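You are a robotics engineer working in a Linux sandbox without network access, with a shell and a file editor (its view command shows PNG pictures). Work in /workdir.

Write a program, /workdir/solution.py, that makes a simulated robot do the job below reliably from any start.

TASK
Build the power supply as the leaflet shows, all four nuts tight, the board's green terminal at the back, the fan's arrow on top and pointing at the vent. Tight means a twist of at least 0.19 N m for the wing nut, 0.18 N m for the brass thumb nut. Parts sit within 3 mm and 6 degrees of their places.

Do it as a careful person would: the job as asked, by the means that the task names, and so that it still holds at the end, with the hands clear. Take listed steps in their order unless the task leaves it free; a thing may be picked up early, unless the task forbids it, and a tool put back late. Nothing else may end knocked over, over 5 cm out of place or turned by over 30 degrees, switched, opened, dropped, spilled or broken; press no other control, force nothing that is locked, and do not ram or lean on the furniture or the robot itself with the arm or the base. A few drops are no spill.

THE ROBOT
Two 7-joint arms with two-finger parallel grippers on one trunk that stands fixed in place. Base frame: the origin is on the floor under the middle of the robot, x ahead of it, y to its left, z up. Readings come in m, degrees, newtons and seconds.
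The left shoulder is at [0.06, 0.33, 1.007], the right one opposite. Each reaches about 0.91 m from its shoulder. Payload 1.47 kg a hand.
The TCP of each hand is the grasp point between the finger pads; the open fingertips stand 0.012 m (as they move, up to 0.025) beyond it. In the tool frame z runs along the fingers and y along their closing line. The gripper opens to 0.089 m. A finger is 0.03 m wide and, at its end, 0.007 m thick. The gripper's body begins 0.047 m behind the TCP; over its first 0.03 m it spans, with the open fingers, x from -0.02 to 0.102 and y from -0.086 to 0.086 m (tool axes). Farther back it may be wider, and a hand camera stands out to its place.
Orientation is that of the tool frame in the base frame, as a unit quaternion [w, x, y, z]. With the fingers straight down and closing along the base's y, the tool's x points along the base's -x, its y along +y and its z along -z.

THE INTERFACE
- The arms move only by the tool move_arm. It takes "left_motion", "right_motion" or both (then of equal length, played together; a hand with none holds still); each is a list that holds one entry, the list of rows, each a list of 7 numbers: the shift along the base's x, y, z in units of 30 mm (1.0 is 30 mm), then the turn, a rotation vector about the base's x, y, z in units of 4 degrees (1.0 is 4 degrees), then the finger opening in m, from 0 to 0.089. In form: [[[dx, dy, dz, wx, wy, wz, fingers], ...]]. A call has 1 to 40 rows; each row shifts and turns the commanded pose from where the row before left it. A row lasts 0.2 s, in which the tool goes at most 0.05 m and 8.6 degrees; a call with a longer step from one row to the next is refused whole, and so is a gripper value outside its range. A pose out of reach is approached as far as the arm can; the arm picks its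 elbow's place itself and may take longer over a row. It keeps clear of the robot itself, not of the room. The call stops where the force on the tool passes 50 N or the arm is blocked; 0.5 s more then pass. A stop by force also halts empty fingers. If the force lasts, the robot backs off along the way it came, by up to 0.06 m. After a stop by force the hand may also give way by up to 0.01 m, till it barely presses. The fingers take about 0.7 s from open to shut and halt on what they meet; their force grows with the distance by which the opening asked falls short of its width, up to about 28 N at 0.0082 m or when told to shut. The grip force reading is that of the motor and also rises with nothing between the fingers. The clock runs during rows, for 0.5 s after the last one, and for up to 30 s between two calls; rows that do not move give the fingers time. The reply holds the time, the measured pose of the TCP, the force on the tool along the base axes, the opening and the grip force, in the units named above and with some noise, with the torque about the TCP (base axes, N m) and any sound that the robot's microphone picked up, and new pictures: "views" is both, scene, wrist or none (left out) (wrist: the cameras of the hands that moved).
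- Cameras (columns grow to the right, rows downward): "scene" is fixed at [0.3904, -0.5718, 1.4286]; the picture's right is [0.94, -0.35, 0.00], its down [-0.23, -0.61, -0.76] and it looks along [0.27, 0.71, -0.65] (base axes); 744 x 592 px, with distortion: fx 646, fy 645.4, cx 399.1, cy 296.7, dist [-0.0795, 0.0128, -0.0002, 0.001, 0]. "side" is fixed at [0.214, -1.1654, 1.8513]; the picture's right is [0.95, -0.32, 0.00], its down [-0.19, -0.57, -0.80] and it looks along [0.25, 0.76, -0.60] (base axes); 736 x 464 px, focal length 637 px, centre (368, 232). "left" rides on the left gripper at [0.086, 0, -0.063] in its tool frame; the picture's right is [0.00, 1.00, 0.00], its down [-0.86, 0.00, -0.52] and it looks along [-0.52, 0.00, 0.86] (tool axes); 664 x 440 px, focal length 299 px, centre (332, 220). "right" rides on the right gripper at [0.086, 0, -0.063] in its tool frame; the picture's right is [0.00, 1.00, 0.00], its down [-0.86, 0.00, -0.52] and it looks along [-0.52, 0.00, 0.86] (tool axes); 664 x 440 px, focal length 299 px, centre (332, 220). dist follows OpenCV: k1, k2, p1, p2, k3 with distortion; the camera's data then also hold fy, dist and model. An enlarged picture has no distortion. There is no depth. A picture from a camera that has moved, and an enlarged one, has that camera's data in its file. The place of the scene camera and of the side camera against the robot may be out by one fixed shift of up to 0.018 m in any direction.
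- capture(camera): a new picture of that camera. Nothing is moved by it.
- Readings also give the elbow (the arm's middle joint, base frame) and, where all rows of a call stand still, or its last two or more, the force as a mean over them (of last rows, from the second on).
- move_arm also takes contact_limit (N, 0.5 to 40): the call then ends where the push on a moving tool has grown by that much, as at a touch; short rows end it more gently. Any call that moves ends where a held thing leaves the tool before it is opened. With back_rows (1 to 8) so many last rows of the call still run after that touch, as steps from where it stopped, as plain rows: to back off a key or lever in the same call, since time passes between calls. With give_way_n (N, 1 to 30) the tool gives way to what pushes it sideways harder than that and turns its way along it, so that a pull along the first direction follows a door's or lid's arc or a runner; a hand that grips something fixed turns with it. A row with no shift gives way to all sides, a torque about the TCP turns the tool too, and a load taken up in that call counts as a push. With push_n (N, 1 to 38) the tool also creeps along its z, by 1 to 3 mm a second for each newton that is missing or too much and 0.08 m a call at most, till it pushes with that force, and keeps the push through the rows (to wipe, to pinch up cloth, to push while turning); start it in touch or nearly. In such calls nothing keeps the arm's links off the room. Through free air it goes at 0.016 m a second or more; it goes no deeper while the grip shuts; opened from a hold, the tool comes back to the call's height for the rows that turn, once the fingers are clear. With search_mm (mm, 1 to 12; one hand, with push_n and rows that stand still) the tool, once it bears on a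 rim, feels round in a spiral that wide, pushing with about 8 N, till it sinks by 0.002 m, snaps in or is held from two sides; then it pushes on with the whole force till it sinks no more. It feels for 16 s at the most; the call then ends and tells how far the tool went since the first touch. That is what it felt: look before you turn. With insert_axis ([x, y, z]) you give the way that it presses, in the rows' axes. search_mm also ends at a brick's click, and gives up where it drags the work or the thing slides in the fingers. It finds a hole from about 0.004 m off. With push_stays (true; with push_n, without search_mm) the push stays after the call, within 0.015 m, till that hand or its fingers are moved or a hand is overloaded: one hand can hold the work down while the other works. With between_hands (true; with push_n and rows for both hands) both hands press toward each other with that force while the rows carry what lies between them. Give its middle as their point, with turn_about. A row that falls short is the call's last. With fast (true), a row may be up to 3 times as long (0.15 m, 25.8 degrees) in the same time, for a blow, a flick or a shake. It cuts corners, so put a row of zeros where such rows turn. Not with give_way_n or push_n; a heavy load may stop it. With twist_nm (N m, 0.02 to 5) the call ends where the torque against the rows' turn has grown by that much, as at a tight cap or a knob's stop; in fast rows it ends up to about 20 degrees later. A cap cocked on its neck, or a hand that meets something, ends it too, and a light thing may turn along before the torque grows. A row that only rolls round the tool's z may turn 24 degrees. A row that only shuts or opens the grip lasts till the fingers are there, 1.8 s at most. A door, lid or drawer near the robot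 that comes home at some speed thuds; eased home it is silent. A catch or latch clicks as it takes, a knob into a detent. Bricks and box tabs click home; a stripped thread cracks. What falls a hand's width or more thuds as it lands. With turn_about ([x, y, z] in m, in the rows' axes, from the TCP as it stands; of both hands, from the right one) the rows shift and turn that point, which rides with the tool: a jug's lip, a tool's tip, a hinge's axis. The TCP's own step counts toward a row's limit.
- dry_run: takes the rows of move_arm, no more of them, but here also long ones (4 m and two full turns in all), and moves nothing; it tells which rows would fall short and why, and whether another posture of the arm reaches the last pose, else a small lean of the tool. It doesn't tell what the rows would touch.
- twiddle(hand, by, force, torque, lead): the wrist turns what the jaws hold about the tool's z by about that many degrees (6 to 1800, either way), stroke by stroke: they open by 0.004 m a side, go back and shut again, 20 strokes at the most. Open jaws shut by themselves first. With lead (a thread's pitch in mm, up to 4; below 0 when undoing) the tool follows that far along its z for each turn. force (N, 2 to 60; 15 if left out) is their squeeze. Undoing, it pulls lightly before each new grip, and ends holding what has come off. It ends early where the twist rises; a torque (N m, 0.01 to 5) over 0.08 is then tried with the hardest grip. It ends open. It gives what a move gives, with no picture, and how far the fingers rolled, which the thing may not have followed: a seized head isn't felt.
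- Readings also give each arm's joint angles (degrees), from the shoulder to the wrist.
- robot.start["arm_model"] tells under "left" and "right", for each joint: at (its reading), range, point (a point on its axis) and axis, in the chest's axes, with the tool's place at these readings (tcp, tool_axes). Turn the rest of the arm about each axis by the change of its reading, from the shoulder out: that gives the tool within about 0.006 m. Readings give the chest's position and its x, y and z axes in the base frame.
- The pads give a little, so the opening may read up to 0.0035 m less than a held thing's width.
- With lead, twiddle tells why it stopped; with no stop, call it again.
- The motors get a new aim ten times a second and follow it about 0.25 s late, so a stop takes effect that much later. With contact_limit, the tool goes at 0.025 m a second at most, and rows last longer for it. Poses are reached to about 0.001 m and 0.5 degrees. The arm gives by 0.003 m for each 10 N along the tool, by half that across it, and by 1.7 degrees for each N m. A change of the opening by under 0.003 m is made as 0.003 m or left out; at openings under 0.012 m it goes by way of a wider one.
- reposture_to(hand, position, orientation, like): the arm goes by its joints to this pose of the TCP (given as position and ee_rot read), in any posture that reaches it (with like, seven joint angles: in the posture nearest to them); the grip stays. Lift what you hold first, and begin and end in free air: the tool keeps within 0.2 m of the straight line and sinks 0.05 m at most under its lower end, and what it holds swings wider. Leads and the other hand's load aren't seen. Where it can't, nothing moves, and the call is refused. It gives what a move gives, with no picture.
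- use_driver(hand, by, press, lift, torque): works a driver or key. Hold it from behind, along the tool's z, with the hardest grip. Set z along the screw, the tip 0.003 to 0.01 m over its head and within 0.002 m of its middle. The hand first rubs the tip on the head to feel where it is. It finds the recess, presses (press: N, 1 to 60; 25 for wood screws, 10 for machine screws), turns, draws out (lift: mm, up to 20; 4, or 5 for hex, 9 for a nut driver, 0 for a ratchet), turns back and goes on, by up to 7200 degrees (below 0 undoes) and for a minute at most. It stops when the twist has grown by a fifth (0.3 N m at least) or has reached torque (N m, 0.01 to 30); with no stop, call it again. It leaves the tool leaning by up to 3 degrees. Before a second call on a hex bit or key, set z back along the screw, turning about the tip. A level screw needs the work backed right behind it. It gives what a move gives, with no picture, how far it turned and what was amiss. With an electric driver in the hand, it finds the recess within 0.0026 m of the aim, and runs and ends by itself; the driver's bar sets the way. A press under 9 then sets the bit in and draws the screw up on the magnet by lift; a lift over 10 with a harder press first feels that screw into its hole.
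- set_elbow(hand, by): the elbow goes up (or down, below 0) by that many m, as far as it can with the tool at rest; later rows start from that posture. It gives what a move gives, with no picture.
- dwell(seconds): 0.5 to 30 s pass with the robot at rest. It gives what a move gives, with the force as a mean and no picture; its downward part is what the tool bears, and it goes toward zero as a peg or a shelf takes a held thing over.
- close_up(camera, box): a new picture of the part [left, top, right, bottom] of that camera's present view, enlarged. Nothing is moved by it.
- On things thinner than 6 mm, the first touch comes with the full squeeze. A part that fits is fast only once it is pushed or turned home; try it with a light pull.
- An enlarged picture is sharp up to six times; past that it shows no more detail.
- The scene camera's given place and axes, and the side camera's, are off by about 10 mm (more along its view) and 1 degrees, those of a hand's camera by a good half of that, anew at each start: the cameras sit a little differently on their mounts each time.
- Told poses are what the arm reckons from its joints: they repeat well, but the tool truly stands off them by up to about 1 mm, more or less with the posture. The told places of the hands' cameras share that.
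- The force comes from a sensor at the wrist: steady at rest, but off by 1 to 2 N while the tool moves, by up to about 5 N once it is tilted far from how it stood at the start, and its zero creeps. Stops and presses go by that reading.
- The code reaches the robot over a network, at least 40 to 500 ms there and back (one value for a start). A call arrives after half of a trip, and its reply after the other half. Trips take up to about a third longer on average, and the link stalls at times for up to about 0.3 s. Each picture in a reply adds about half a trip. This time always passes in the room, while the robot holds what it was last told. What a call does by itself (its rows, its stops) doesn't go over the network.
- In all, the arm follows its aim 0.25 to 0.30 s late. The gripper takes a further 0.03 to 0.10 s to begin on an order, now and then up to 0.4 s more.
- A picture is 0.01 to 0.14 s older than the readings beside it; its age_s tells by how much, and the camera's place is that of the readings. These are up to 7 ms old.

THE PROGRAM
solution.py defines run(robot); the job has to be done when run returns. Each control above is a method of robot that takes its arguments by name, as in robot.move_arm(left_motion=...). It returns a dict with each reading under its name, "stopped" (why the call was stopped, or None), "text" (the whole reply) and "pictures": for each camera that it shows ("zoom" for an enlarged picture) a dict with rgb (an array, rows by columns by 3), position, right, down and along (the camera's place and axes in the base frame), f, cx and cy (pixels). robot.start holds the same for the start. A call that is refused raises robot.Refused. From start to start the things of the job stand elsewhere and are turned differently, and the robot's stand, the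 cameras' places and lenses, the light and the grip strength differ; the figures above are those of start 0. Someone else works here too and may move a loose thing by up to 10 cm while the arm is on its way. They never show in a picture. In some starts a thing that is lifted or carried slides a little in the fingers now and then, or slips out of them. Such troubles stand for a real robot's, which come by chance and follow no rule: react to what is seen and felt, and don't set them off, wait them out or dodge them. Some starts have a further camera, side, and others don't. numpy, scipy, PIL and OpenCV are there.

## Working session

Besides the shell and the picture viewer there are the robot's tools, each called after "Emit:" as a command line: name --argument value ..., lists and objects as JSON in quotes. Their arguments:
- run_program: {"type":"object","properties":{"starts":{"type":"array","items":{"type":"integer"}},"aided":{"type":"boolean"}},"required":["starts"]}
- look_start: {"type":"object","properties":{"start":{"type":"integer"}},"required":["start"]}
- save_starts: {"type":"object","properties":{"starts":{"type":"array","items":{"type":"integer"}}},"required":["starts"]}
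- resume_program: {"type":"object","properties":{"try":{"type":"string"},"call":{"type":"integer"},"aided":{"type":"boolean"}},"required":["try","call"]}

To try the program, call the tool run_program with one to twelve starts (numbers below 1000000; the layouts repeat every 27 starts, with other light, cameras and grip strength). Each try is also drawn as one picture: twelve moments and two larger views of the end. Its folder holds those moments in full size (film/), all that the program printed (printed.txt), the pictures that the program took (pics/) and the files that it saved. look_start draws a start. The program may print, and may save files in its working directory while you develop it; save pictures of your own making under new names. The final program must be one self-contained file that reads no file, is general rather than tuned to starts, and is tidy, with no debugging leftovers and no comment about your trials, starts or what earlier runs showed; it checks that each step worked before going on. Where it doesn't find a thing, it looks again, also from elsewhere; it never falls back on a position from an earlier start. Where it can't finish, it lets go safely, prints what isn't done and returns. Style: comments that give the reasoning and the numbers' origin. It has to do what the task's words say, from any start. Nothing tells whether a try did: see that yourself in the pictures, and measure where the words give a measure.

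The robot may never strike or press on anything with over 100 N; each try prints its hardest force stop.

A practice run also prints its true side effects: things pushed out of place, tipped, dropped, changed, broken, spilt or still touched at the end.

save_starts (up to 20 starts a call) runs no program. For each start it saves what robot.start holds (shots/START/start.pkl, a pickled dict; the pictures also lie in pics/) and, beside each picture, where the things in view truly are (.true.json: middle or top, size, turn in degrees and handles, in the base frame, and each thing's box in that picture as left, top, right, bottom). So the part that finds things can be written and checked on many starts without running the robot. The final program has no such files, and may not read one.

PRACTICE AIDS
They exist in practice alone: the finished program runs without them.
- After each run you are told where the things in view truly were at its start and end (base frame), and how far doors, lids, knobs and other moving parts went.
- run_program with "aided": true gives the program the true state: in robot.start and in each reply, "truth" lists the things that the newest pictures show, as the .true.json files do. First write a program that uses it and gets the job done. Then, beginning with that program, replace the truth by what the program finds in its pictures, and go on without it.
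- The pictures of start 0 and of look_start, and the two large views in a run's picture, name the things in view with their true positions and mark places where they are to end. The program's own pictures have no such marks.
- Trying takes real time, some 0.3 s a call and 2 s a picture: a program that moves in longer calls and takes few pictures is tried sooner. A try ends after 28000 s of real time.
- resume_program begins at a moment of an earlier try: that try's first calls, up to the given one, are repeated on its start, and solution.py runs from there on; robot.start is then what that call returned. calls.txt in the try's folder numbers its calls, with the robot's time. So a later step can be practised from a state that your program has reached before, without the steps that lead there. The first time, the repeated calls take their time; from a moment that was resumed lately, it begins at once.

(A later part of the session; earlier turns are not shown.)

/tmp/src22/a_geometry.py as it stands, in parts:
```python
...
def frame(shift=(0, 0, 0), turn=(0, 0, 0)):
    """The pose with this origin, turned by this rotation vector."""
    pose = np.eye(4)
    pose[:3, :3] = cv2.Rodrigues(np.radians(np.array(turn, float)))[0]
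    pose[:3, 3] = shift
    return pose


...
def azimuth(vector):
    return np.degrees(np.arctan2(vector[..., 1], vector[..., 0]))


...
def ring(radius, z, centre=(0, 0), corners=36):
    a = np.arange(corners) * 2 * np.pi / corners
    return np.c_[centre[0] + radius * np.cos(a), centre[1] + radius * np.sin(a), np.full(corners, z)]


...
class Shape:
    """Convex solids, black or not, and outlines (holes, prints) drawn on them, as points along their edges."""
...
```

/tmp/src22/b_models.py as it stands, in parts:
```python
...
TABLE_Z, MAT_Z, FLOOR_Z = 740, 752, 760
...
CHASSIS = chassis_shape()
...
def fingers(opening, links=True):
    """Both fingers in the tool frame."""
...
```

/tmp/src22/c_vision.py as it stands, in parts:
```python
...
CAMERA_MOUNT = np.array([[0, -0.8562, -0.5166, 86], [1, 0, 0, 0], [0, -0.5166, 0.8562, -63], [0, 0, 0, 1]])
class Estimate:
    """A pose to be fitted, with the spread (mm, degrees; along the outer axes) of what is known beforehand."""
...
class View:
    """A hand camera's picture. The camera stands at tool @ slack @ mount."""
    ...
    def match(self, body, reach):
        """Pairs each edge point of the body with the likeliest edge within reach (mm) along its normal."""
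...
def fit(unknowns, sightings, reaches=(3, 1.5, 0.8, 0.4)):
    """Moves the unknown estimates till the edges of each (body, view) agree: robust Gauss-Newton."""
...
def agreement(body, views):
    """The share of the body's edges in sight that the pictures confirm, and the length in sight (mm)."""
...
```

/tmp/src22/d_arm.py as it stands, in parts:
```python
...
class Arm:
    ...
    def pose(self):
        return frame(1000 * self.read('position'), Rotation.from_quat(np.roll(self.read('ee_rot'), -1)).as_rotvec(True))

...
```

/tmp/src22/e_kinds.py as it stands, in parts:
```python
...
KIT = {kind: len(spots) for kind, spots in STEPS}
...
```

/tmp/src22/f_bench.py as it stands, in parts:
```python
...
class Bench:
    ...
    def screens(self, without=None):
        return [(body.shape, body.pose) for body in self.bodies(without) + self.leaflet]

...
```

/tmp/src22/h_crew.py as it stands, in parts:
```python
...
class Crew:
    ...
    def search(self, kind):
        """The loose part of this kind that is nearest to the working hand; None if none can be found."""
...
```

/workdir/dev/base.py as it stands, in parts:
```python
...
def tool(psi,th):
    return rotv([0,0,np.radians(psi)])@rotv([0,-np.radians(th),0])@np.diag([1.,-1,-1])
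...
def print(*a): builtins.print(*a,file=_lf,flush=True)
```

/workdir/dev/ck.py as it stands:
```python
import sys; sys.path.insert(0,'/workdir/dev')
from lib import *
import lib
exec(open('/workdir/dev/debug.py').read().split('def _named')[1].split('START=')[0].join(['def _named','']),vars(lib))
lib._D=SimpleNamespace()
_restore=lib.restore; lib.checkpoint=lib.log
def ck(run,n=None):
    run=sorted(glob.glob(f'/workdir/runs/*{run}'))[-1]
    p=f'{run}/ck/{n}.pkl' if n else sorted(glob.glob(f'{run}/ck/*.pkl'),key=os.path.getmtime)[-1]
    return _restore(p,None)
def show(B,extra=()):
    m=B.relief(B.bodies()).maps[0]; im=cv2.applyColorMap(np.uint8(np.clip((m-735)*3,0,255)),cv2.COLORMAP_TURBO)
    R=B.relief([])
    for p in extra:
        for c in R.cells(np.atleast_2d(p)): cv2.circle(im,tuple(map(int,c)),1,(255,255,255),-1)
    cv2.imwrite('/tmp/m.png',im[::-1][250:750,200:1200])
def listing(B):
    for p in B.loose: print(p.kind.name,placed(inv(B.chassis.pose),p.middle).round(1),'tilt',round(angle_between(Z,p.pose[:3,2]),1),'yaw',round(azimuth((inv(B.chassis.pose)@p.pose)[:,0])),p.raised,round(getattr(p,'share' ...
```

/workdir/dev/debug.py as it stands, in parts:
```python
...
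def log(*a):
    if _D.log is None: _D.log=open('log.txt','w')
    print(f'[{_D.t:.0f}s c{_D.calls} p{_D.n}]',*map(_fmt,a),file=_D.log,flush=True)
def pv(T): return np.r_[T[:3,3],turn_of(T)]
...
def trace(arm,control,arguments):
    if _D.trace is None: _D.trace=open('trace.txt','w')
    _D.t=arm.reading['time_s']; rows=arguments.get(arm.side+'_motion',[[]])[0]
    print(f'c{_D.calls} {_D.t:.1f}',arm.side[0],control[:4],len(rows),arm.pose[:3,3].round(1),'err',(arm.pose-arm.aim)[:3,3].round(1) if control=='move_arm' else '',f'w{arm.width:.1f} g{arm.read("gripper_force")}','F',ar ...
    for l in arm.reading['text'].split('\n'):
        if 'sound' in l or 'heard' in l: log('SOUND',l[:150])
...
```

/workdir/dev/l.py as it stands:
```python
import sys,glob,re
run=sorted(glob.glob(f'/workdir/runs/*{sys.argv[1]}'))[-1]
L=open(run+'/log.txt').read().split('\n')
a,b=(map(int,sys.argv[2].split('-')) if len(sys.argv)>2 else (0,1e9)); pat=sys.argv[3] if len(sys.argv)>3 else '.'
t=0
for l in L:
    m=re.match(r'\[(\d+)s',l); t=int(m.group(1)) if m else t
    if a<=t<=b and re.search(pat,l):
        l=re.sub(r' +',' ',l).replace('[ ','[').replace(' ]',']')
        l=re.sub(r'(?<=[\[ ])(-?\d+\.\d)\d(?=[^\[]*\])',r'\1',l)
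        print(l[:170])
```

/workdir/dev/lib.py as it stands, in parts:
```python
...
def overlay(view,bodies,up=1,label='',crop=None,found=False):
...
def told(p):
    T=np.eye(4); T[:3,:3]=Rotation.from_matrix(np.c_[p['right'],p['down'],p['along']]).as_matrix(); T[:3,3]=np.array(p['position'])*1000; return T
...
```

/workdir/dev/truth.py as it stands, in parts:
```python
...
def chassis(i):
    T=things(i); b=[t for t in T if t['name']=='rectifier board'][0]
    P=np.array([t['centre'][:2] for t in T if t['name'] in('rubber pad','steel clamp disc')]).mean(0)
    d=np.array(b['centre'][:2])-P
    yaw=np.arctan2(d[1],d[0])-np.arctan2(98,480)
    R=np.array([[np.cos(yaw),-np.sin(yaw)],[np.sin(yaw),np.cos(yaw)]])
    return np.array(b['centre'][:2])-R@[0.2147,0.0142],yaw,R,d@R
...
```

```bash
cd /workdir; python - <<'E'
import pickle
e=pickle.load(open('/workdir/runs/022_start287/dbg/062.pkl','rb'))
for t in e['truth']: print(t)
E
head -30 runs/022_start287/calls.txt | cut -c1-150; python dev/l.py 022_start287 420-700 'chassis|held|seated|start nut|TROUBLE|CHECK' | head -40; ls runs/022_start287/pics | sed -n 130,150p
```

```text
{'name': 'rubber pad', 'centre': [0.531, 0.32, 0.764], 'size': [0.056, 0.056, 0.003], 'yaw': -82.0, 'tilt': 0, 'foot_top_z': [0.763, 0.766]}
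{'name': 'ring transformer', 'centre': [0.608, 0.505, 0.768], 'size': [0.06, 0.06, 0.032], 'yaw': 96.0, 'tilt': 0, 'foot_top_z': [0.752, 0.784]}
{'name': 'steel clamp disc', 'centre': [0.62, 0.333, 0.764], 'size': [0.048, 0.048, 0.002], 'yaw': -82.0, 'tilt': 0, 'foot_top_z': [0.763, 0.765]}
{'name': 'rubber pad', 'centre': [0.517, 0.419, 0.764], 'size': [0.056, 0.056, 0.003], 'yaw': -82.0, 'tilt': 0, 'foot_top_z': [0.763, 0.766]}
{'name': 'ring transformer', 'centre': [0.708, 0.352, 0.768], 'size': [0.06, 0.06, 0.032], 'yaw': -31.0, 'tilt': 0, 'foot_top_z': [0.752, 0.784]}
{'name': 'steel clamp disc', 'centre': [0.606, 0.432, 0.764], 'size': [0.048, 0.048, 0.002], 'yaw': -82.0, 'tilt': 0, 'foot_top_z': [0.763, 0.765]}
{'name': 'nylon spacer', 'centre': [0.651, 0.087, 0.767], 'size': [0.014, 0.014, 0.014], 'yaw': -165.0, 'tilt': 0, 'foot_top_z': [0.76, 0.774]}
{'name': 'nylon spacer', 'centre': [0.742, 0.101, 0.767], 'size': [0.014, 0.014, 0.014], 'yaw': 27.0, 'tilt': 0, 'foot_top_z': [0.76, 0.774]}
{'name': 'nylon spacer', 'centre': [0.658, 0.036, 0.767], 'size': [0.014, 0.014, 0.014], 'yaw': 140.0, 'tilt': 0, 'foot_top_z': [0.76, 0.774]}
{'name': 'nylon spacer', 'centre': [0.749, 0.05, 0.767], 'size': [0.014, 0.014, 0.014], 'yaw': 151.0, 'tilt': 0, 'foot_top_z': [0.76, 0.774]}
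{'name': 'rectifier board', 'centre': [0.7, 0.068, 0.79], 'size': [0.07, 0.11, 0.032], 'yaw': -82.0, 'tilt': 0, 'foot_top_z': [0.774, 0.806]}
{'name': 'cooling fan', 'centre': [0.805, -0.225, 0.782], 'size': [0.02, 0.06, 0.06], 'yaw': 93.0, 'tilt': 0, 'foot_top_z': [0.752, 0.812]}
{'name': 'wing nut', 'centre': [0.495, 0.261, 0.759], 'size': [0.036, 0.014, 0.018], 'yaw': -19.0, 'tilt': 90, 'foot_top_z': [0.747, 0.771]}
{'name': 'wing nut', 'centre': [0.546, 0.175, 0.759], 'size': [0.036, 0.014, 0.018], 'yaw': 105.0, 'tilt': 90, 'foot_top_z': [0.747, 0.771]}
{'name': 'brass thumb nut', 'centre': [0.75, 0.05, 0.802], 'size': [0.024, 0.024, 0.014], 'yaw': 92.0, 'tilt': 1, 'foot_top_z': [0.794, 0.809]}
{'name': 'brass thumb nut', 'centre': [0.5, -0.037, 0.752], 'size': [0.024, 0.024, 0.014], 'yaw': -80.0, 'tilt': 90, 'foot_top_z': [0.735, 0.769]}
1 3.9 s reposture_to
2 9.0 s reposture_to
3 9.3 s capture
4 15.1 s reposture_to
5 15.5 s capture
6 16.1 s close_up
7 19.6 s move_arm
8 22.9 s reposture_to
9 26.2 s reposture_to
10 26.7 s capture
11 27.4 s close_up
12 30.7 s move_arm
13 34.0 s reposture_to
14 35.9 s move_arm
15 36.3 s capture
16 38.7 s move_arm
17 39.1 s capture
18 39.8 s close_up
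19 42.0 s close_up
20 43.7 s close_up
21 45.5 s close_up
22 47.5 s close_up
23 50.3 s close_up
24 53.0 s close_up
25 54.6 s close_up
26 56.2 s close_up
27 61.4 s move_arm
28 63.3 s reposture_to
29 64.9 s move_arm
30 65.4 s capture
[428s c201 p59] held TRUE[0.2 -0.4 -0.2] t0 y-82.0
[428s c202 p59] chassis 0.91 [0.5 0.3 0.0 -0.0 -0.0 -0.]
[442s c210 p59] seated board 0.92 [-0.1 0.1 -0.4] yaw -81.49 TRUE[0.4 -0.4 -0.5] t0 y-82.0
[442s c210 p60] CHECKPOINT 210 board
[477s c227 p62] held TRUE[0.8 0.3 1.6] t1 y92.0
[477s c228 p62] chassis 0.69 [0.3 2. 0.3 -0.0 0.0 -0.0]
[494s c237 p63] start nut False (1.00 -0.20 0.00 0.30 0.40)
[497s c240 p64] held TRUE[1.5 1.1 1.5] t2 y95.0
[497s c241 p64] chassis 0.70 [0.4 1.4 0.0 0.0 0.0 0.3]
[514s c250 p65] start nut False (1.30 0.10 0.20 -0.20 0.00)
[518s c253 p66] held TRUE[0.7 0.8 1.4] t2 y95.0
[518s c254 p66] chassis 0.75 [0.1 0.1 0.1 0.0 -0.0 0.0]
[539s c266 p66] start nut False (2.30 0.40 0.50 0.50 0.50)
[542s c269 p67] held TRUE[0.9 0.8 2.] t1 y95.0
[542s c270 p67] chassis 0.73 [0.1 -0.3 -0.1 -0.0 0.0 0.0]
[562s c281 p67] start nut False (0.50 0.20 0.00 0.10 -0.10)
[566s c284 p68] held TRUE[0.6 1. 1.8] t2 y107.0
[566s c285 p68] chassis 0.67 [-6.7 -0.7 -0.0 0.0 -0. 1.5]
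[586s c297 p69] start nut False (-0.40 -0.20 -0.40 0.20 -0.10)
[589s c300 p70] held TRUE[0.7 0.7 2.4] t1 y133.0
[589s c301 p70] chassis 0.66 [-3.1 0.7 -0.0 -0.0 0. 0.4]
[606s c310 p71] start nut True (1.50 -4.10)
[613s c316 p71] seated thumb nut 0.37 [0.6 1.9 -0.1] yaw -76.88 TRUE[2.2 2.9 5.9] t0 y119.0
[620s c320 p72] chassis 0.84 [-0.8 1.0 0.8 -0. -0.0 0.7]
[620s c321 p72] seated thumb nut 0.67 [-0.0 0.3 2.8] yaw -79.11 TRUE[0.3 1. 5.] t0 y119.0
[620s c321 p73] CHECKPOINT 321 thumb nut
[628s c325 p73] chassis 0.75 [-0.3 0.3 -0.6 0.0 0.0 0.0]
[628s c326 p73] seated thumb nut 0.73 [-0.5 0.3 3.5] yaw -79.15 TRUE[0.1 0.6 5.7] t0 y119.0
123_zoom.png
125_left.json
125_left.png
135_zoom.json
135_zoom.png
140_zoom.json
140_zoom.png
152_zoom.json
152_zoom.png
153_left.json
153_left.png
165_zoom.json
165_zoom.png
170_zoom.json
170_zoom.png
181_zoom.json
181_zoom.png
182_left.json
182_left.png
194_zoom.json
194_zoom.png
```

View /workdir/runs/022_start287/dbg/062.jpg

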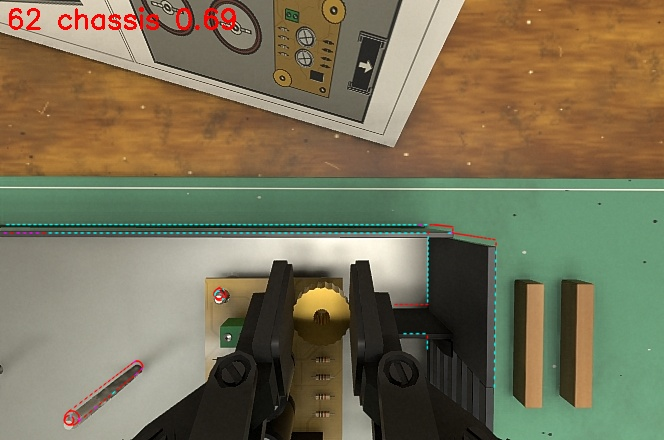

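```bash
cd /workdir; cat > dev/tchassis.py <<'E'
import re
from ck import *
def nums(s): return np.array([float(x) for x in re.findall(r'-?\d+\.?\d*(?:e[-+]?\d+)?',s)])
def cases(name):
    run='/workdir/runs/'+name
    shots=[int(l.split()[0]) for l in open(run+'/calls.txt') if l.split()[-1] in('capture','close_up') or 'capture' in l or 'close_up' in l]
    pics=sorted((p for p in glob.glob(run+'/pics/*.png') if not os.path.basename(p).startswith('000_')),key=lambda p:int(os.path.basename(p).split('_')[0]))
    assert len(shots)==len(pics),(len(shots),len(pics))
    pic=dict(zip(shots,pics))
    tr={}
    for l in open(run+'/trace.txt'):
        w=l.split(); tr[int(w[0][1:])]=(w[2],nums(l.split('[')[1].split(']')[0]),float(re.search(r' w(-?[\d.]+)',l).group(1)))
    def view(c,f,side=None):
        j=json.load(open(pic[c][:-3]+'json')); j['rgb']=cv2.imread(pic[c])[...,::-1].copy()
        side=side or os.path.basename(pic[c]).split('_')[1][:-4]
        k=max(k for k in tr if k<c and tr[k][0]==side[0])
        T=told(j)@inv(CAMERA_MOUNT); T[:3,3]=tr[k][1]
        arm=[a for a in f.arms if a.side==side][0]
        v=View(j,T,Estimate(np.eye(4),.5,.1),arm.mount,[(fingers(round(tr[k][2])),T)]); v.side=side; return v
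    f=None; held=None
    for l in open(run+'/log.txt'):
        m=re.match(r'\[(\d+)s c(\d+) p(\d+)\] (\w+) (.*)',l)
        if not m: continue
        t,c,p,tag,rest=m.groups(); c,p=int(c),int(p)
        if tag=='CHECKPOINT': f=ck(name,c)
        if tag=='grip': held=(c,p)
        if tag=='chassis':
            def make(c=c,held=held,B=copy.copy(f.bench),f=f,poses=[b.pose for b in (f.bench.chassis,*f.bench.fitted)]):
                B=copy.copy(B); B.chassis=copy.copy(B.chassis); B.fitted=[copy.copy(b) for b in B.fitted]
                for b,P in zip((B.chassis,*B.fitted),poses): b.pose=P
                V=[view(c,f)]; scr=B.screens(); kind=None
                if held and held[0]==c-1:
                    V.append(view(c-1,f,V[0].side))
                    n,P=pickle.load(open(f'{run}/dbg/{held[1]:03d}.pkl','rb'))['bodies'][0]
                    kind=[k for k in KIT if k.name==n][0]; scr=scr+[(kind.shape,V[1].tool@P)]
                for v in V: v.screens=v.screens+scr
                return B,V,kind
            x=nums(rest); P=f.bench.chassis.pose; Q=P@frame(x[1:4],x[4:7]); M=Q@inv(P)
            yield SimpleNamespace(name=name,c=c,t=int(t),make=make,share=x[0],got=Q,known=P,ref=f.bench.pose)
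            for b in (f.bench.chassis,*f.bench.fitted): b.pose=M@b.pose
if __name__=='__main__':
    for name in sys.argv[1:]:
        print(name)
        print(' '.join(f'{k.c}:'+','.join(f'{x:.1f}' for x in pv(inv(k.ref)@k.got)[[0,1,2,5]]) for k in cases(name)))
E
cd dev; python tchassis.py 022_start270 022_start289 022_start294 021_start250 021_start247
```

```text
022_start270
90:-0.2,0.3,0.3,0.1 116:-0.2,0.4,0.7,0.0 142:0.1,2.8,0.9,0.0 152:0.1,3.1,0.6,-0.0 159:0.0,3.0,0.5,0.0 169:0.3,3.1,0.8,0.0 176:-0.2,3.0,0.5,0.0 186:0.0,0.5,0.5,0.1 199:0.2,0.9,1.1,0.0 202:-0.0,0.7,1.6,0.1 205:0.2,0.6,1.2,0.1 219:0.2,0.4,0.5,0.1 245:0.1,0.5,0.6,-0.1 272:-0.0,0.4,0.4,0.0 297:0.7,2.8,-0.2,0.1 312:0.4,3.0,-0.4,0.0 330:0.7,1.0,0.9,-0.0 335:0.6,0.5,0.3,-0.0 429:0.3,0.5,0.8,-0.3 443:0.3,0.6,1.0,-0.2 462:0.7,0.8,1.1,-0.1 536:0.7,0.9,1.1,-0.2 550:0.4,1.2,1.2,-0.2 574:0.9,0.9,1.5,-0.1 602:1.0,1.3,1.4,-0.2 605:0.5,1.0,1.6,-0.1 608:0.8,1.0,1.7,-0.1 633:-0.2,1.2,1.5,-0.1 659:0.4,0.9,1.1,-0.1 683:0.3,1.2,1.4,-0.2 707:0.7,1.0,1.2,-0.1 751:0.5,1.1,1.2,-0.1 766:0.4,0.7,0.8,-0.2 829:0.4,0.9,1.0,-0.3 874:0.2,1.9,1.3,-0.1 892:1.0,0.6,0.2,-0.2 955:0.5,0.5,0.9,-0.0 997:1.0,0.1,1.1,-0.1
022_start289
119:0.4,0.6,0.8,0.1 144:0.8,0.4,-0.2,0.2 168:1.9,1.1,1.7,-0.0 177:1.4,1.7,2.4,-0.0 202:-0.0,0.6,1.0,0.1 224:0.3,0.5,1.0,0.0 251:2.5,3.5,0.6,-1.0 263:4.4,5.4,1.7,-1.3 266:4.8,5.0,3.3,-1.1 269:4.5,5.7,3.5,-1.2 284:5.2,7.3,0.0,-1.2 299:5.4,7.2,-0.0,-1.2 312:5.2,7.4,-0.0,-1.2 326:5.2,7.3,-0.0,-1.3 339:5.1,7.5,0.3,-1.2 354:4.8,7.2,0.2,-1.3 368:5.4,7.2,-0.2,-1.2 393:4.3,5.9,2.1,-1.2 396:4.6,5.1,3.5,-1.1 399:4.9,5.7,3.4,-1.2 414:5.5,7.4,-0.3,-1.2 429:5.4,7.5,-0.0,-1.3 445:5.2,7.4,-0.1,-1.3 461:5.2,7.3,0.1,-1.3 478:5.3,6.5,2.0,-1.2 483:2.3,2.6,0.4,-0.1 571:6.5,4.2,0.9,-3.1 700:5.7,2.7,0.8,-2.9 722:6.1,4.8,2.5,-3.1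 793:7.2,3.8,1.1,-2.8 809:5.6,5.7,0.2,-2.9 819:5.3,5.5,0.3,-2.9 827:5.5,5.8,0.3,-3.0 835:5.3,5.5,0.2,-3.0 859:4.3,5.8,0.5,-2.8 869:4.1,5.9,0.6,-2.9 876:3.7,6.0,0.6,-2.9 884:3.7,6.0,0.2,-2.9 891:4.1,6.3,0.6,-2.9 898:4.2,6.0,0.6,-2.9 908:4.0,5.9,0.6,-2.9 936:5.2,4.9,2.2,-3.0 960:5.6,4.3,0.8,-3.1 984:4.1,5.2,0.2,-3.0 994:4.0,5.3,0.0,-3.0 1004:4.1,5.4,0.3,-3.0 1014:4.9,5.1,2.2,-3.0 1024:4.1,5.4,0.3,-3.0 1033:4.3,5.3,0.1,-3.0 1040:4.3,5.2,0.2,-3.0 1058:6.9,5.0,3.9,-3.1 1061:6.8,4.9,4.6,-3.1 1064:7.6,4.1,3.6,-3.1 1078:6.5,5.5,0.3,-3.0 1088:7.4,5.1,2.2,-3.0 1098:4.2,5.4,0.1,-3.0 1107:4.1,5.6,0.1,-3.0 1115:4.2,5.6,0.1,-3.0 1122:4.4,5.6,0.0,-3.0 1132:4.4,5.8,0.5,-3.0 1148:6.2,6.2,-0.3,-3.3 1151:6.8,4.9,4.0,-3.1 1154:7.8,4.0,3.3,-3.1 1168:6.3,5.1,-0.1,-3.0 1178:4.2,5.3,0.2,-3.0 1187:4.4,5.4,-0.1,-3.0 1194:4.2,5.5,0.1,-3.0 1204:4.4,5.5,-0.0,-3.0 1214:4.6,5.5,0.0,-3.0 1221:5.1,5.1,2.5,-3.1 1240:7.0,5.0,3.8,-3.2 1243:6.8,5.1,4.5,-3.1 1246:7.9,4.4,3.8,-3.1 1260:6.9,5.3,0.4,-3.0 1267:4.4,5.6,0.4,-3.1 1274:4.7,5.5,0.5,-3.1 1284:4.5,5.5,0.5,-3.1 1294:4.5,5.7,0.6,-3.1 1303:4.6,5.7,0.2,-3.1 1310:4.6,5.7,0.3,-3.1 1326:6.7,5.1,3.5,-3.2 1329:6.6,5.1,4.6,-3.1 1332:7.7,4.7,3.8,-3.1 1346:4.5,5.6,0.0,-3.0 1353:5.1,5.4,2.4,-3.1 1375:5.0,5.7,0.4,-3.0 1384:5.2,6.0,0.3,-3.1 1394:5.0,5.6,0.5,-3.1 1404:6.1,5.2,2.2,-3.1 1412:5.1,5.7,0.4,-3.1 1422:4.9,5.6,0.7,-3.1 1432:5.1,5.7,0.4,-3.1 1452:5.6,6.3,1.0,-3.2 1455:7.5,4.2,3.7,-3.1 1458:7.6,4.8,3.3,-3.2 1472:4.9,5.8,0.1,-3.0 1482:5.1,5.8,0.2,-3.1 1492:6.4,5.3,2.3,-3.1 1499:4.9,5.8,0.3,-3.1 1509:5.3,5.8,0.2,-3.1 1516:5.1,5.6,0.4,-3.1 1525:5.0,5.7,0.3,-3.1 1546:6.0,6.2,0.9,-3.2 1549:7.8,4.5,3.8,-3.1 1552:7.8,5.1,3.3,-3.2 1567:5.7,5.6,0.2,-3.1 1575:6.5,5.2,2.3,-3.2 1625:7.4,6.0,1.9,-3.0 1645:5.5,5.8,1.2,-3.0 1708:3.3,6.6,-0.2,-3.1 1713:5.7,6.8,-0.2,-3.4 1716:6.6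,5.9,4.4,-3.2 1756:6.0,6.3,1.2,-3.2 1781:5.5,6.9,0.8,-3.3 1784:7.7,5.0,3.9,-3.3 1787:7.8,5.4,3.3,-3.3 1802:7.4,6.1,2.7,-3.3 1818:7.3,5.8,1.6,-3.2 1884:7.1,6.3,2.1,-3.3 1905:6.2,4.6,1.2,-3.3
022_start294
110:-0.1,0.3,0.0,0.0 137:0.2,0.4,0.3,0.0 160:-0.1,0.3,0.4,-0.0 195:0.2,0.7,0.5,0.0 219:0.2,0.6,0.7,0.0 241:0.6,2.5,-0.4,0.1 255:0.6,0.5,1.0,0.0 260:1.2,-0.4,-1.2,0.1 368:0.6,-0.1,0.6,-0.1 384:0.4,0.9,0.7,-0.2 400:0.5,0.9,0.4,-0.1 421:0.8,0.6,0.6,-0.0 494:1.2,0.6,0.3,-0.0 511:0.3,0.8,0.9,-0.0 535:0.7,1.0,0.4,-0.0 559:0.7,0.5,1.1,-0.0 585:0.6,0.7,0.7,-0.0 609:0.4,0.9,0.6,-0.0 633:0.4,1.1,0.8,0.0 653:0.5,1.2,1.1,-0.0 673:0.0,0.7,0.7,0.0 736:-0.1,0.9,0.6,0.1 739:0.1,0.8,0.5,0.1 772:-0.1,0.5,0.7,0.1 860:-0.7,0.9,0.2,0.1 879:-0.8,0.5,0.7,0.1 939:-1.2,0.4,0.8,0.1 942:-1.6,0.4,0.7,0.1 975:-1.3,-0.1,0.6,0.2 991:-0.9,-0.5,0.7,0.2
021_start250
94:0.2,0.9,0.7,-0.2 157:0.2,1.1,1.8,-0.1 160:0.5,0.6,1.3,-0.1 163:0.2,1.6,1.5,-0.1 211:0.3,0.8,0.6,-0.1 293:0.4,0.6,0.8,-0.0 336:-0.5,0.8,1.3,0.0 353:0.6,1.2,1.7,-0.1 365:0.4,1.4,1.1,-0.1 387:0.4,0.7,0.1,0.0 403:0.5,0.3,0.5,0.0 420:0.2,0.6,0.5,-0.0 474:0.4,0.4,0.8,-0.1 515:0.3,0.6,1.1,-0.2 532:0.2,0.6,1.0,-0.2 608:0.5,0.5,1.0,-0.3 623:0.5,1.1,1.3,-0.3 645:0.5,0.5,0.9,-0.3 669:0.4,0.6,1.2,-0.2 694:0.4,0.6,1.2,-0.3 720:0.3,3.0,0.9,-0.2 727:-0.0,3.0,0.9,-0.3 737:-0.2,3.2,1.0,-0.3 745:-0.1,2.9,0.7,-0.3 755:0.0,3.1,0.7,-0.3 764:-0.4,2.9,0.8,-0.3 771:-0.2,3.1,0.9,-0.3 787:-0.4,1.3,1.4,-0.4 790:0.3,0.8,1.4,-0.3 793:0.2,1.1,1.7,-0.4 808:0.2,0.8,1.4,-0.3 830:0.8,0.7,0.9,-0.3 880:0.2,0.5,0.8,-0.3 899:0.5,3.1,2.5,-0.2 963:-0.1,1.2,0.8,-0.3 1045:-0.1,1.5,1.0,-0.4 1062:-0.7,1.5,1.3,-0.3 1124:-0.4,1.7,0.8,-0.3 1138:-0.9,1.6,1.7,-0.4
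021_start247
97:0.2,0.4,-0.4,-0.0 143:0.4,0.6,0.6,-0.0 167:0.3,0.3,0.5,-0.0 174:0.5,0.2,0.4,-0.0 181:0.3,0.1,0.1,-0.1 189:0.3,0.3,0.2,-0.1 199:0.4,0.3,-0.0,-0.0 225:0.3,0.3,-0.0,-0.0 251:0.4,0.6,0.2,-0.1 273:0.8,2.7,0.0,0.0 286:1.0,3.9,0.3,0.3 299:1.1,3.6,-0.1,0.3 315:1.1,1.5,0.2,0.2 331:-1.7,-0.0,-0.1,0.1 346:-0.5,0.4,0.1,-0.0 431:-0.8,-0.8,0.2,-0.3 448:-0.9,-1.1,0.4,-0.3 469:-0.9,-1.4,0.5,-0.4 562:-0.7,-1.2,0.6,-0.5 579:-1.1,-1.2,0.8,-0.4 603:-0.5,-1.3,1.0,-0.6 627:-1.3,-1.4,1.1,-0.5 654:-1.3,-1.4,1.0,-0.5 680:-1.1,-1.3,1.1,-0.5 704:-1.1,-1.1,0.9,-0.5 774:-1.0,-1.3,0.7,-0.5 802:-1.0,-1.3,0.9,-0.5 805:-0.8,-1.8,1.1,-0.5 808:-0.9,-1.8,0.7,-0.4 889:-1.7,-1.2,0.7,-0.5 904:-1.5,-1.8,0.6,-0.5 964:-1.6,-1.6,0.7,-0.4 994:-1.9,-1.4,0.8,-0.4 1014:-1.9,-1.8,0.3,-0.4 1077:-1.7,-1.7,0.9,-0.4 1119:-1.5,-1.8,0.9,-0.4
```

```bash
cd /workdir/dev; cat > tch2.py <<'E'
from tchassis import *
STUDS=Shape(CHASSIS.solids[:6],step=1.5)
want={'022_start270':(116,142,152,297,312,874),'022_start294':(241,260),'021_start250':(720,727,899,163),'021_start247':(273,286),'022_start287':(228,241,254),'022_start289':(168,177,251,266,284,809,859,1058)}
ims=[]
for name,cs in want.items():
    for k in cases(name):
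        if k.c not in cs: continue
        B,V,kind=k.make(); known=B.chassis.pose
        level = frame((*known[:2, 3], FLOOR_Z), azimuth(known[:, 0]) * Z)
        print(name,k.c,kind and kind.name,V[0].side,'got',k.share,pv(inv(k.ref)@k.got)[[0,1,2,5]])
        for shift in ((0,0,0),*ring(2,0,corners=4)):
            t=Estimate(frame(shift)@level,(2,2,.3),(.04,.04,.3),CHASSIS); fit([t],[(t,v) for v in V],(2,1.2,.7))
            s=Estimate(t.pose,1,1,STUDS); M=t.pose@inv(known)
            fa=[agreement(Estimate(M@b.pose,1,1,b.shape),V) for b in B.fitted]
            L=sum(l for _,l in fa)+1e-6
            print('   ',pv(inv(k.ref)@t.pose)[[0,1,2,5]],np.array(agreement(t,V)),'studs',np.array(agreement(s,V)),'fitted',np.array([sum(a*l for a,l in fa)/L,L]))
        ims.append(overlay(V[0],[Estimate(k.got,1,1,CHASSIS)],label=f'{name[-3:]} {k.c}'))
pickle.dump(ims,open('/tmp/ims.pkl','wb'))
E
time python tch2.py
```

```text
022_start270 116 spacer right got 0.81 [-0.16  0.41  0.68  0.01]
    [-0.16  0.41  0.67  0.01] [   0.81 1119.09] studs [0. 0.] fitted [ 0.45 68.93]
    [ 1.88  2.17 -0.99 -0.21] [   0.55 1120.95] studs [ 0.05 58.55] fitted [ 0.33 66.91]
    [-0.16  0.41  0.67  0.01] [   0.81 1119.09] studs [0. 0.] fitted [ 0.45 68.93]
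    [ 0.75  0.07 -0.22  0.15] [   0.64 1129.34] studs [ 0.22 34.04] fitted [ 0.59 68.29]
    [-0.15  0.41  0.66  0.  ] [   0.81 1119.07] studs [0. 0.] fitted [ 0.45 68.93]
022_start270 142 spacer left got 0.68 [0.1  2.85 0.92 0.01]
    [0.36 0.49 0.74 0.06] [   0.64 1097.83] studs [0. 0.] fitted [  0.62 135.81]
    [0.1  2.85 0.92 0.01] [   0.68 1115.73] studs [ 0.11 61.38] fitted [  0.13 124.54]
    [0.16 0.45 0.52 0.07] [   0.61 1100.26] studs [0. 0.] fitted [  0.79 132.6 ]
    [ 0.55 -0.53  0.61  0.35] [   0.54 1100.77] studs [0. 0.] fitted [  0.49 131.19]
    [0.41 0.47 0.64 0.05] [   0.64 1097.78] studs [0. 0.] fitted [  0.6  135.82]
022_start270 152 spacer left got 0.71 [ 0.06  3.06  0.63 -0.  ]
    [0.06 3.06 0.63 0.01] [   0.71 1098.58] studs [0. 0.] fitted [  0.16 129.34]
    [0.15 3.08 0.6  0.01] [   0.71 1092.69] studs [0. 0.] fitted [  0.15 130.45]
    [-1.17  2.96 -0.54  0.03] [   0.7  1106.61] studs [ 0.26 24.29] fitted [  0.19 124.18]
    [0.27 0.59 0.5  0.05] [   0.68 1100.3 ] studs [ 0.82 26.78] fitted [  0.78 137.32]
    [ 0.83  2.98 -0.38  0.03] [   0.66 1118.69] studs [ 0.1  11.91] fitted [  0.1  133.38]
022_start270 297 thumb nut left got 0.68 [ 0.66  2.85 -0.16  0.05]
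    [0.31 0.49 0.48 0.  ] [   0.64 1098.61] studs [0. 0.] fitted [  0.75 448.66]
    [ 0.63  2.85 -0.1   0.05] [  0.69 984.17] studs [ 0.15 83.97] fitted [  0.23 532.57]
    [-0.89  0.21 -1.08  0.06] [   0.6  1095.24] studs [0. 0.] fitted [  0.69 437.96]
    [ 0.59 -1.37 -0.15 -0.01] [   0.34 1096.81] studs [ 0.03 63.03] fitted [  0.19 441.23]
    [0.31 0.49 0.48 0.  ] [   0.64 1098.61] studs [0. 0.] fitted [  0.75 448.66]
022_start270 312 thumb nut left got 0.73 [ 0.42  2.96 -0.39  0.04]
    [ 0.42  2.95 -0.38  0.04] [   0.73 1060.42] studs [0. 0.] fitted [  0.2  454.79]
    [ 0.34  2.97 -0.22  0.04] [   0.73 1057.45] studs [0. 0.] fitted [  0.2  452.55]
    [0.24 2.99 0.01 0.04] [   0.73 1054.6 ] studs [0. 0.] fitted [  0.23 452.59]
    [-0.    0.48  0.41  0.04] [   0.66 1040.91] studs [ 0.63 59.61] fitted [  0.8  431.75]
    [ 0.49  2.93 -0.52  0.04] [   0.73 1060.33] studs [0. 0.] fitted [  0.18 455.85]
022_start270 874 wing nut left got 0.82 [ 0.18  1.9   1.25 -0.14]
    [ 0.19  1.9   1.24 -0.14] [   0.82 1691.26] studs [ 0.57 10.75] fitted [   0.67 2660.77]
    [ 1.03  1.9  -0.14 -0.25] [   0.74 1675.68] studs [0.43 4.96] fitted [   0.54 2610.32]
    [ 0.18  1.9   1.26 -0.14] [   0.82 1691.28] studs [ 0.55 11.29] fitted [   0.66 2679.92]
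    [ 0.11 -0.47 -0.54 -0.18] [   0.4  1681.89] studs [0.01 7.5 ] fitted [   0.36 2368.79]
    [ 0.61  1.89  0.62 -0.19] [   0.73 1691.71] studs [0.39 5.78] fitted [   0.63 2663.1 ]
022_start294 241 thumb nut right got 0.65 [ 0.62  2.55 -0.39  0.08]
    [0.08 0.35 0.65 0.01] [   0.59 1038.81] studs [0. 0.] fitted [  0.88 521.58]
    [ 0.62  2.55 -0.36  0.09] [   0.65 1057.8 ] studs [ 0.09 69.9 ] fitted [  0.31 614.05]
    [0.07 0.33 0.64 0.01] [   0.59 1038.8 ] studs [0. 0.] fitted [  0.88 521.59]
    [0.08 0.33 0.63 0.01] [   0.59 1038.79] studs [0. 0.] fitted [  0.88 521.59]
    [0.08 0.35 0.65 0.01] [   0.59 1038.82] studs [0. 0.] fitted [  0.88 521.58]
022_start294 260 None right got 0.72 [ 1.24 -0.39 -1.19  0.06]
    [ 1.24 -0.38 -1.19  0.06] [   0.72 1356.89] studs [ 0.79 57.87] fitted [  0.77 686.42]
    [ 0.52  2.69 -0.52 -0.08] [   0.59 1295.6 ] studs [ 0.08 72.52] fitted [  0.31 713.07]
    [ 1.23 -0.38 -1.18  0.06] [   0.72 1356.9 ] studs [ 0.79 57.87] fitted [  0.77 686.42]
    [ 1.24 -0.39 -1.19  0.05] [   0.72 1356.89] studs [ 0.78 58.38] fitted [  0.77 686.42]
    [ 1.25 -0.38 -1.19  0.05] [   0.72 1356.89] studs [ 0.78 58.38] fitted [  0.77 686.42]
021_start250 163 None left got 0.78 [ 0.19  1.64  1.5  -0.11]
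    [ 0.44  2.03  0.9  -0.13] [   0.75 1947.99] studs [ 0.45 88.01] fitted [ 0.56 67.32]
    [ 0.52  2.18  0.7  -0.16] [   0.75 1947.75] studs [  0.39 103.09] fitted [ 0.53 66.67]
    [ 0.19  1.65  1.5  -0.1 ] [   0.78 1946.09] studs [ 0.68 37.47] fitted [ 0.58 65.94]
    [ 0.56 -1.44  0.05  0.06] [   0.49 1954.16] studs [  0.21 173.42] fitted [ 0.18 72.2 ]
    [ 0.59 -0.76  0.09 -0.07] [   0.47 1954.82] studs [  0.13 134.45] fitted [ 0.2  71.11]
021_start250 720 steel disc left got 0.7 [ 0.28  2.96  0.9  -0.24]
    [-0.12  0.39  0.56 -0.24] [   0.65 1055.8 ] studs [0. 0.] fitted [   0.51 1532.29]
    [ 0.27  2.96  0.9  -0.24] [   0.7  1012.86] studs [ 0.06 25.69] fitted [   0.34 1666.58]
    [-0.53  0.32 -0.22 -0.19] [   0.55 1027.44] studs [ 0.23 19.73] fitted [   0.39 1553.34]
    [-0.03  0.42  0.76 -0.25] [   0.67 1058.71] studs [0. 0.] fitted [   0.53 1527.09]
    [ 2.31  0.23  0.38 -0.31] [   0.56 1017.44] studs [ 0.   10.16] fitted [   0.36 1499.32]
021_start250 727 steel disc left got 0.71 [-0.03  2.98  0.87 -0.26]
    [-0.03  2.98  0.87 -0.27] [   0.71 1085.73] studs [0. 0.] fitted [   0.31 1537.92]
    [ 0.15  2.98  0.86 -0.27] [   0.7  1086.11] studs [0. 0.] fitted [   0.32 1533.78]
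    [-0.06  2.98  0.87 -0.26] [   0.71 1088.98] studs [0. 0.] fitted [   0.31 1538.99]
    [-0.77  0.28 -0.9  -0.22] [   0.56 1084.67] studs [ 0.21 33.91] fitted [   0.28 1490.49]
    [ 2.44  2.94  0.8  -0.29] [   0.65 1049.17] studs [ 0.03 13.88] fitted [   0.26 1502.79]
021_start250 899 None left got 0.82 [ 0.54  3.13  2.45 -0.19]
    [ 0.04  0.63  0.53 -0.13] [   0.74 1321.31] studs [0. 0.] fitted [   0.59 1574.12]
    [ 0.54  3.14  2.44 -0.19] [   0.81 1322.85] studs [ 0.03 37.97] fitted [   0.38 1847.  ]
    [ 0.03  0.63  0.53 -0.13] [   0.74 1321.32] studs [0. 0.] fitted [   0.59 1574.11]
    [-0.65 -1.54 -1.43 -0.14] [   0.63 1318.28] studs [ 0.01 20.22] fitted [   0.28 1429.17]
    [ 2.28  0.36  0.11 -0.26] [   0.61 1305.63] studs [ 0.06 15.95] fitted [   0.5  1562.34]
021_start247 273 thumb nut left got 0.7 [0.75 2.66 0.   0.01]
    [ 0.59  0.48  0.04 -0.08] [   0.59 1074.95] studs [0. 0.] fitted [  0.72 467.87]
    [ 0.75  2.66 -0.    0.01] [   0.69 1100.93] studs [ 0.08 75.98] fitted [  0.29 506.23]
    [-0.34  0.3  -0.96 -0.03] [   0.46 1074.84] studs [0. 0.] fitted [  0.76 442.22]
    [ 0.94 -0.25 -0.15  0.2 ] [   0.49 1073.09] studs [ 0.06 39.94] fitted [  0.34 452.88]
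    [ 0.62  0.44  0.02 -0.07] [   0.59 1074.93] studs [0. 0.] fitted [  0.69 467.88]
021_start247 286 thumb nut left got 0.74 [0.95 3.85 0.27 0.3 ]
    [ 0.52  2.6   0.05 -0.28] [   0.43 1080.7 ] studs [0. 0.] fitted [  0.69 449.48]
    [0.94 3.85 0.28 0.31] [   0.74 1090.39] studs [ 0.1  68.34] fitted [  0.4  489.51]
    [ 0.23  3.31  0.13 -0.52] [   0.42 1081.2 ] studs [ 0.03 49.49] fitted [  0.57 446.86]
    [1.   1.47 0.07 0.28] [   0.59 1067.97] studs [ 0.51 51.39] fitted [  0.47 424.59]
    [0.98 1.51 0.07 0.26] [   0.59 1067.99] studs [ 0.52 51.39] fitted [  0.48 433.35]
022_start287 228 thumb nut left got 0.69 [0.86 2.3  0.2  0.04]
    [ 0.73  0.25  0.12 -0.1 ] [   0.66 1083.92] studs [0. 0.] fitted [  0.72 481.65]
    [0.86 2.3  0.2  0.04] [   0.69 1117.  ] studs [ 0.1  75.19] fitted [  0.44 566.51]
    [ 0.71  0.27  0.12 -0.1 ] [   0.66 1083.93] studs [0. 0.] fitted [  0.71 483.49]
    [ 1.24 -0.67 -0.23  0.3 ] [   0.57 1082.52] studs [ 0.11 46.21] fitted [  0.53 472.43]
    [ 0.74  0.22  0.12 -0.07] [   0.66 1083.91] studs [0. 0.] fitted [  0.71 481.66]
022_start287 241 thumb nut left got 0.7 [1.28 3.78 0.27 0.36]
    [1.14 1.6  0.43 0.32] [   0.65 1074.11] studs [ 0.94 36.78] fitted [  0.52 481.09]
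    [1.28 3.77 0.27 0.35] [   0.7  1108.39] studs [ 0.11 70.98] fitted [  0.29 557.04]
    [ 0.59  3.1   0.2  -0.34] [   0.47 1085.48] studs [ 0.01 46.89] fitted [  0.67 508.38]
    [1.13 1.51 0.39 0.29] [   0.64 1077.12] studs [ 0.92 37.92] fitted [  0.49 477.46]
    [1.14 1.59 0.42 0.32] [   0.65 1074.11] studs [ 0.94 36.78] fitted [  0.51 481.09]
022_start287 254 thumb nut left got 0.75 [1.38 3.9  0.43 0.38]
    [1.38 3.89 0.43 0.37] [   0.75 1118.27] studs [0. 0.] fitted [  0.31 514.42]
    [1.34 6.33 0.32 0.33] [  0.46 989.88] studs [ 0.03 83.31] fitted [  0.32 593.15]
    [-1.09  3.85 -0.03  0.38] [   0.68 1089.87] studs [ 0.01 77.8 ] fitted [  0.08 491.43]
    [1.27 1.64 0.51 0.33] [   0.65 1081.68] studs [ 0.86 70.17] fitted [  0.53 452.44]
    [1.52 3.87 0.14 0.38] [   0.75 1119.23] studs [0. 0.] fitted [  0.25 515.14]
022_start289 168 spacer left got 0.77 [ 1.87  1.13  1.73 -0.02]
    [ 1.86  1.13  1.73 -0.02] [   0.77 1257.51] studs [  0.4  123.81] fitted [  0.81 110.86]
    [ 1.1   2.72 -0.39 -0.  ] [   0.38 1300.23] studs [  0.37 130.46] fitted [  0.29 102.12]
    [-1.7   0.92  1.23 -0.04] [   0.6  1213.41] studs [  0.09 103.29] fitted [  0.17 112.95]
    [ 1.86  1.13  1.73 -0.02] [   0.77 1257.5 ] studs [  0.4  123.81] fitted [  0.81 110.86]
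    [ 1.87  1.13  1.73 -0.02] [   0.77 1257.53] studs [  0.39 123.81] fitted [  0.8  110.86]
022_start289 177 spacer left got 0.83 [ 1.36  1.72  2.43 -0.01]
    [1.61 1.43 1.63 0.01] [   0.78 1259.16] studs [0. 0.] fitted [  0.87 109.89]
    [ 1.06  3.56  1.19 -0.1 ] [   0.4  1282.14] studs [  0.36 137.35] fitted [  0.28 107.17]
    [ 1.36  1.72  2.42 -0.01] [   0.83 1243.36] studs [ 0.53 52.12] fitted [  0.88 110.96]
    [1.61 1.44 1.64 0.01] [   0.78 1259.17] studs [0. 0.] fitted [  0.87 109.89]
    [1.65 1.42 1.59 0.  ] [   0.78 1259.2 ] studs [0. 0.] fitted [  0.86 109.9 ]
022_start289 251 thumb nut left got 0.38 [ 2.54  3.51  0.6  -0.99]
    [ 0.89  1.84 -0.02 -0.16] [  0.43 923.12] studs [ 0.52 59.45] fitted [  0.52 583.99]
    [ 1.28  1.95  0.71 -0.18] [  0.47 928.06] studs [ 0.6  66.82] fitted [  0.55 574.12]
    [ 0.63  1.55 -0.07  0.02] [  0.41 924.56] studs [ 0.34 15.83] fitted [  0.59 586.57]
    [-0.82 -0.11 -0.18 -0.22] [  0.24 931.73] studs [0. 0.] fitted [  0.06 559.23]
    [ 1.76  1.9   0.12 -0.19] [  0.45 933.51] studs [ 0.49 48.7 ] fitted [  0.51 568.13]
022_start289 266 None left got 0.82 [ 4.81  5.04  3.35 -1.09]
    [ 3.71  3.41  1.39 -0.18] [   0.6  2211.19] studs [ 0.33 96.96] fitted [  0.5  753.66]
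    [ 3.82  3.68  1.24 -0.15] [   0.58 2208.34] studs [ 0.32 87.16] fitted [  0.44 751.61]
    [ 1.49  3.8   0.33 -0.64] [   0.49 2207.8 ] studs [  0.31 111.15] fitted [  0.49 735.32]
    [ 3.48  2.98  1.71 -0.39] [   0.59 2196.39] studs [  0.41 106.94] fitted [  0.62 756.17]
    [ 3.79  3.45  1.27 -0.2 ] [   0.59 2211.13] studs [ 0.33 94.04] fitted [  0.48 753.69]
022_start289 284 thumb nut left got 0.66 [ 5.24  7.3   0.03 -1.21]
    [ 2.88  4.37  0.51 -0.2 ] [  0.66 933.76] studs [0. 0.] fitted [  0.12 515.44]
    [ 2.26  6.98  0.15 -1.43] [  0.3 949. ] studs [ 0.01 57.5 ] fitted [  0.24 558.5 ]
    [ 2.82  4.38  0.65 -0.21] [  0.66 961.37] studs [ 0.05 10.52] fitted [  0.11 506.71]
    [ 2.85  3.29 -0.29 -1.  ] [   0.38 1075.64] studs [0. 0.] fitted [  0.11 436.06]
    [ 6.55  4.33  0.44 -0.19] [  0.55 965.34] studs [ 0.03 52.66] fitted [  0.07 514.89]
022_start289 809 rubber pad left got 0.67 [ 5.57  5.71  0.17 -2.92]
    [ 5.82  3.13  0.15 -2.88] [   0.62 1227.54] studs [ 0.64 53.19] fitted [  0.17 505.65]
    [ 5.58  5.71  0.17 -2.92] [   0.67 1190.95] studs [ 0.52 63.07] fitted [  0.2  508.68]
    [ 5.79  3.15  0.15 -2.87] [   0.61 1227.48] studs [ 0.64 52.26] fitted [  0.18 505.59]
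    [ 5.82  3.13  0.16 -2.88] [   0.62 1227.56] studs [ 0.65 53.19] fitted [  0.17 506.24]
    [ 9.08  2.81  0.01 -2.99] [   0.45 1223.65] studs [ 0.01 43.51] fitted [  0.08 413.01]
022_start289 859 rubber pad left got 0.65 [ 4.28  5.84  0.45 -2.84]
    [ 4.29  5.84  0.45 -2.84] [   0.65 1572.43] studs [ 0.14 15.15] fitted [   0.17 1143.86]
    [ 4.    5.91  0.28 -2.91] [   0.64 1587.58] studs [ 0.05 18.07] fitted [   0.17 1147.6 ]
    [ 4.21  5.86  0.41 -2.85] [   0.64 1580.81] studs [ 0.07 15.79] fitted [   0.17 1144.27]
    [ 2.91  3.35  0.05 -3.08] [   0.59 1597.74] studs [ 0.35 79.92] fitted [   0.07 1180.58]
    [ 6.6   5.68  0.51 -2.84] [   0.6  1588.97] studs [ 0.45 43.31] fitted [   0.4  1110.34]
022_start289 1058 None left got 0.84 [ 6.87  4.96  3.89 -3.15]
    [ 6.01  6.16 -0.13 -3.22] [   0.59 1831.53] studs [ 0.14 42.79] fitted [   0.4  1340.05]
    [ 6.    6.18 -0.16 -3.21] [   0.59 1832.01] studs [ 0.13 43.21] fitted [   0.4  1340.01]
    [ 1.55  6.52 -0.23 -3.13] [   0.47 1873.49] studs [ 0.03 54.09] fitted [   0.3  1426.57]
    [ 5.9   3.58 -0.49 -3.07] [   0.56 1833.76] studs [ 0.21 45.73] fitted [   0.3  1337.77]
    [ 6.86  4.96  3.88 -3.15] [   0.84 1824.94] studs [ 0.66 97.22] fitted [   0.68 1417.83]
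real	0m13.038s
user	0m12.344s
sys	0m0.506s
```

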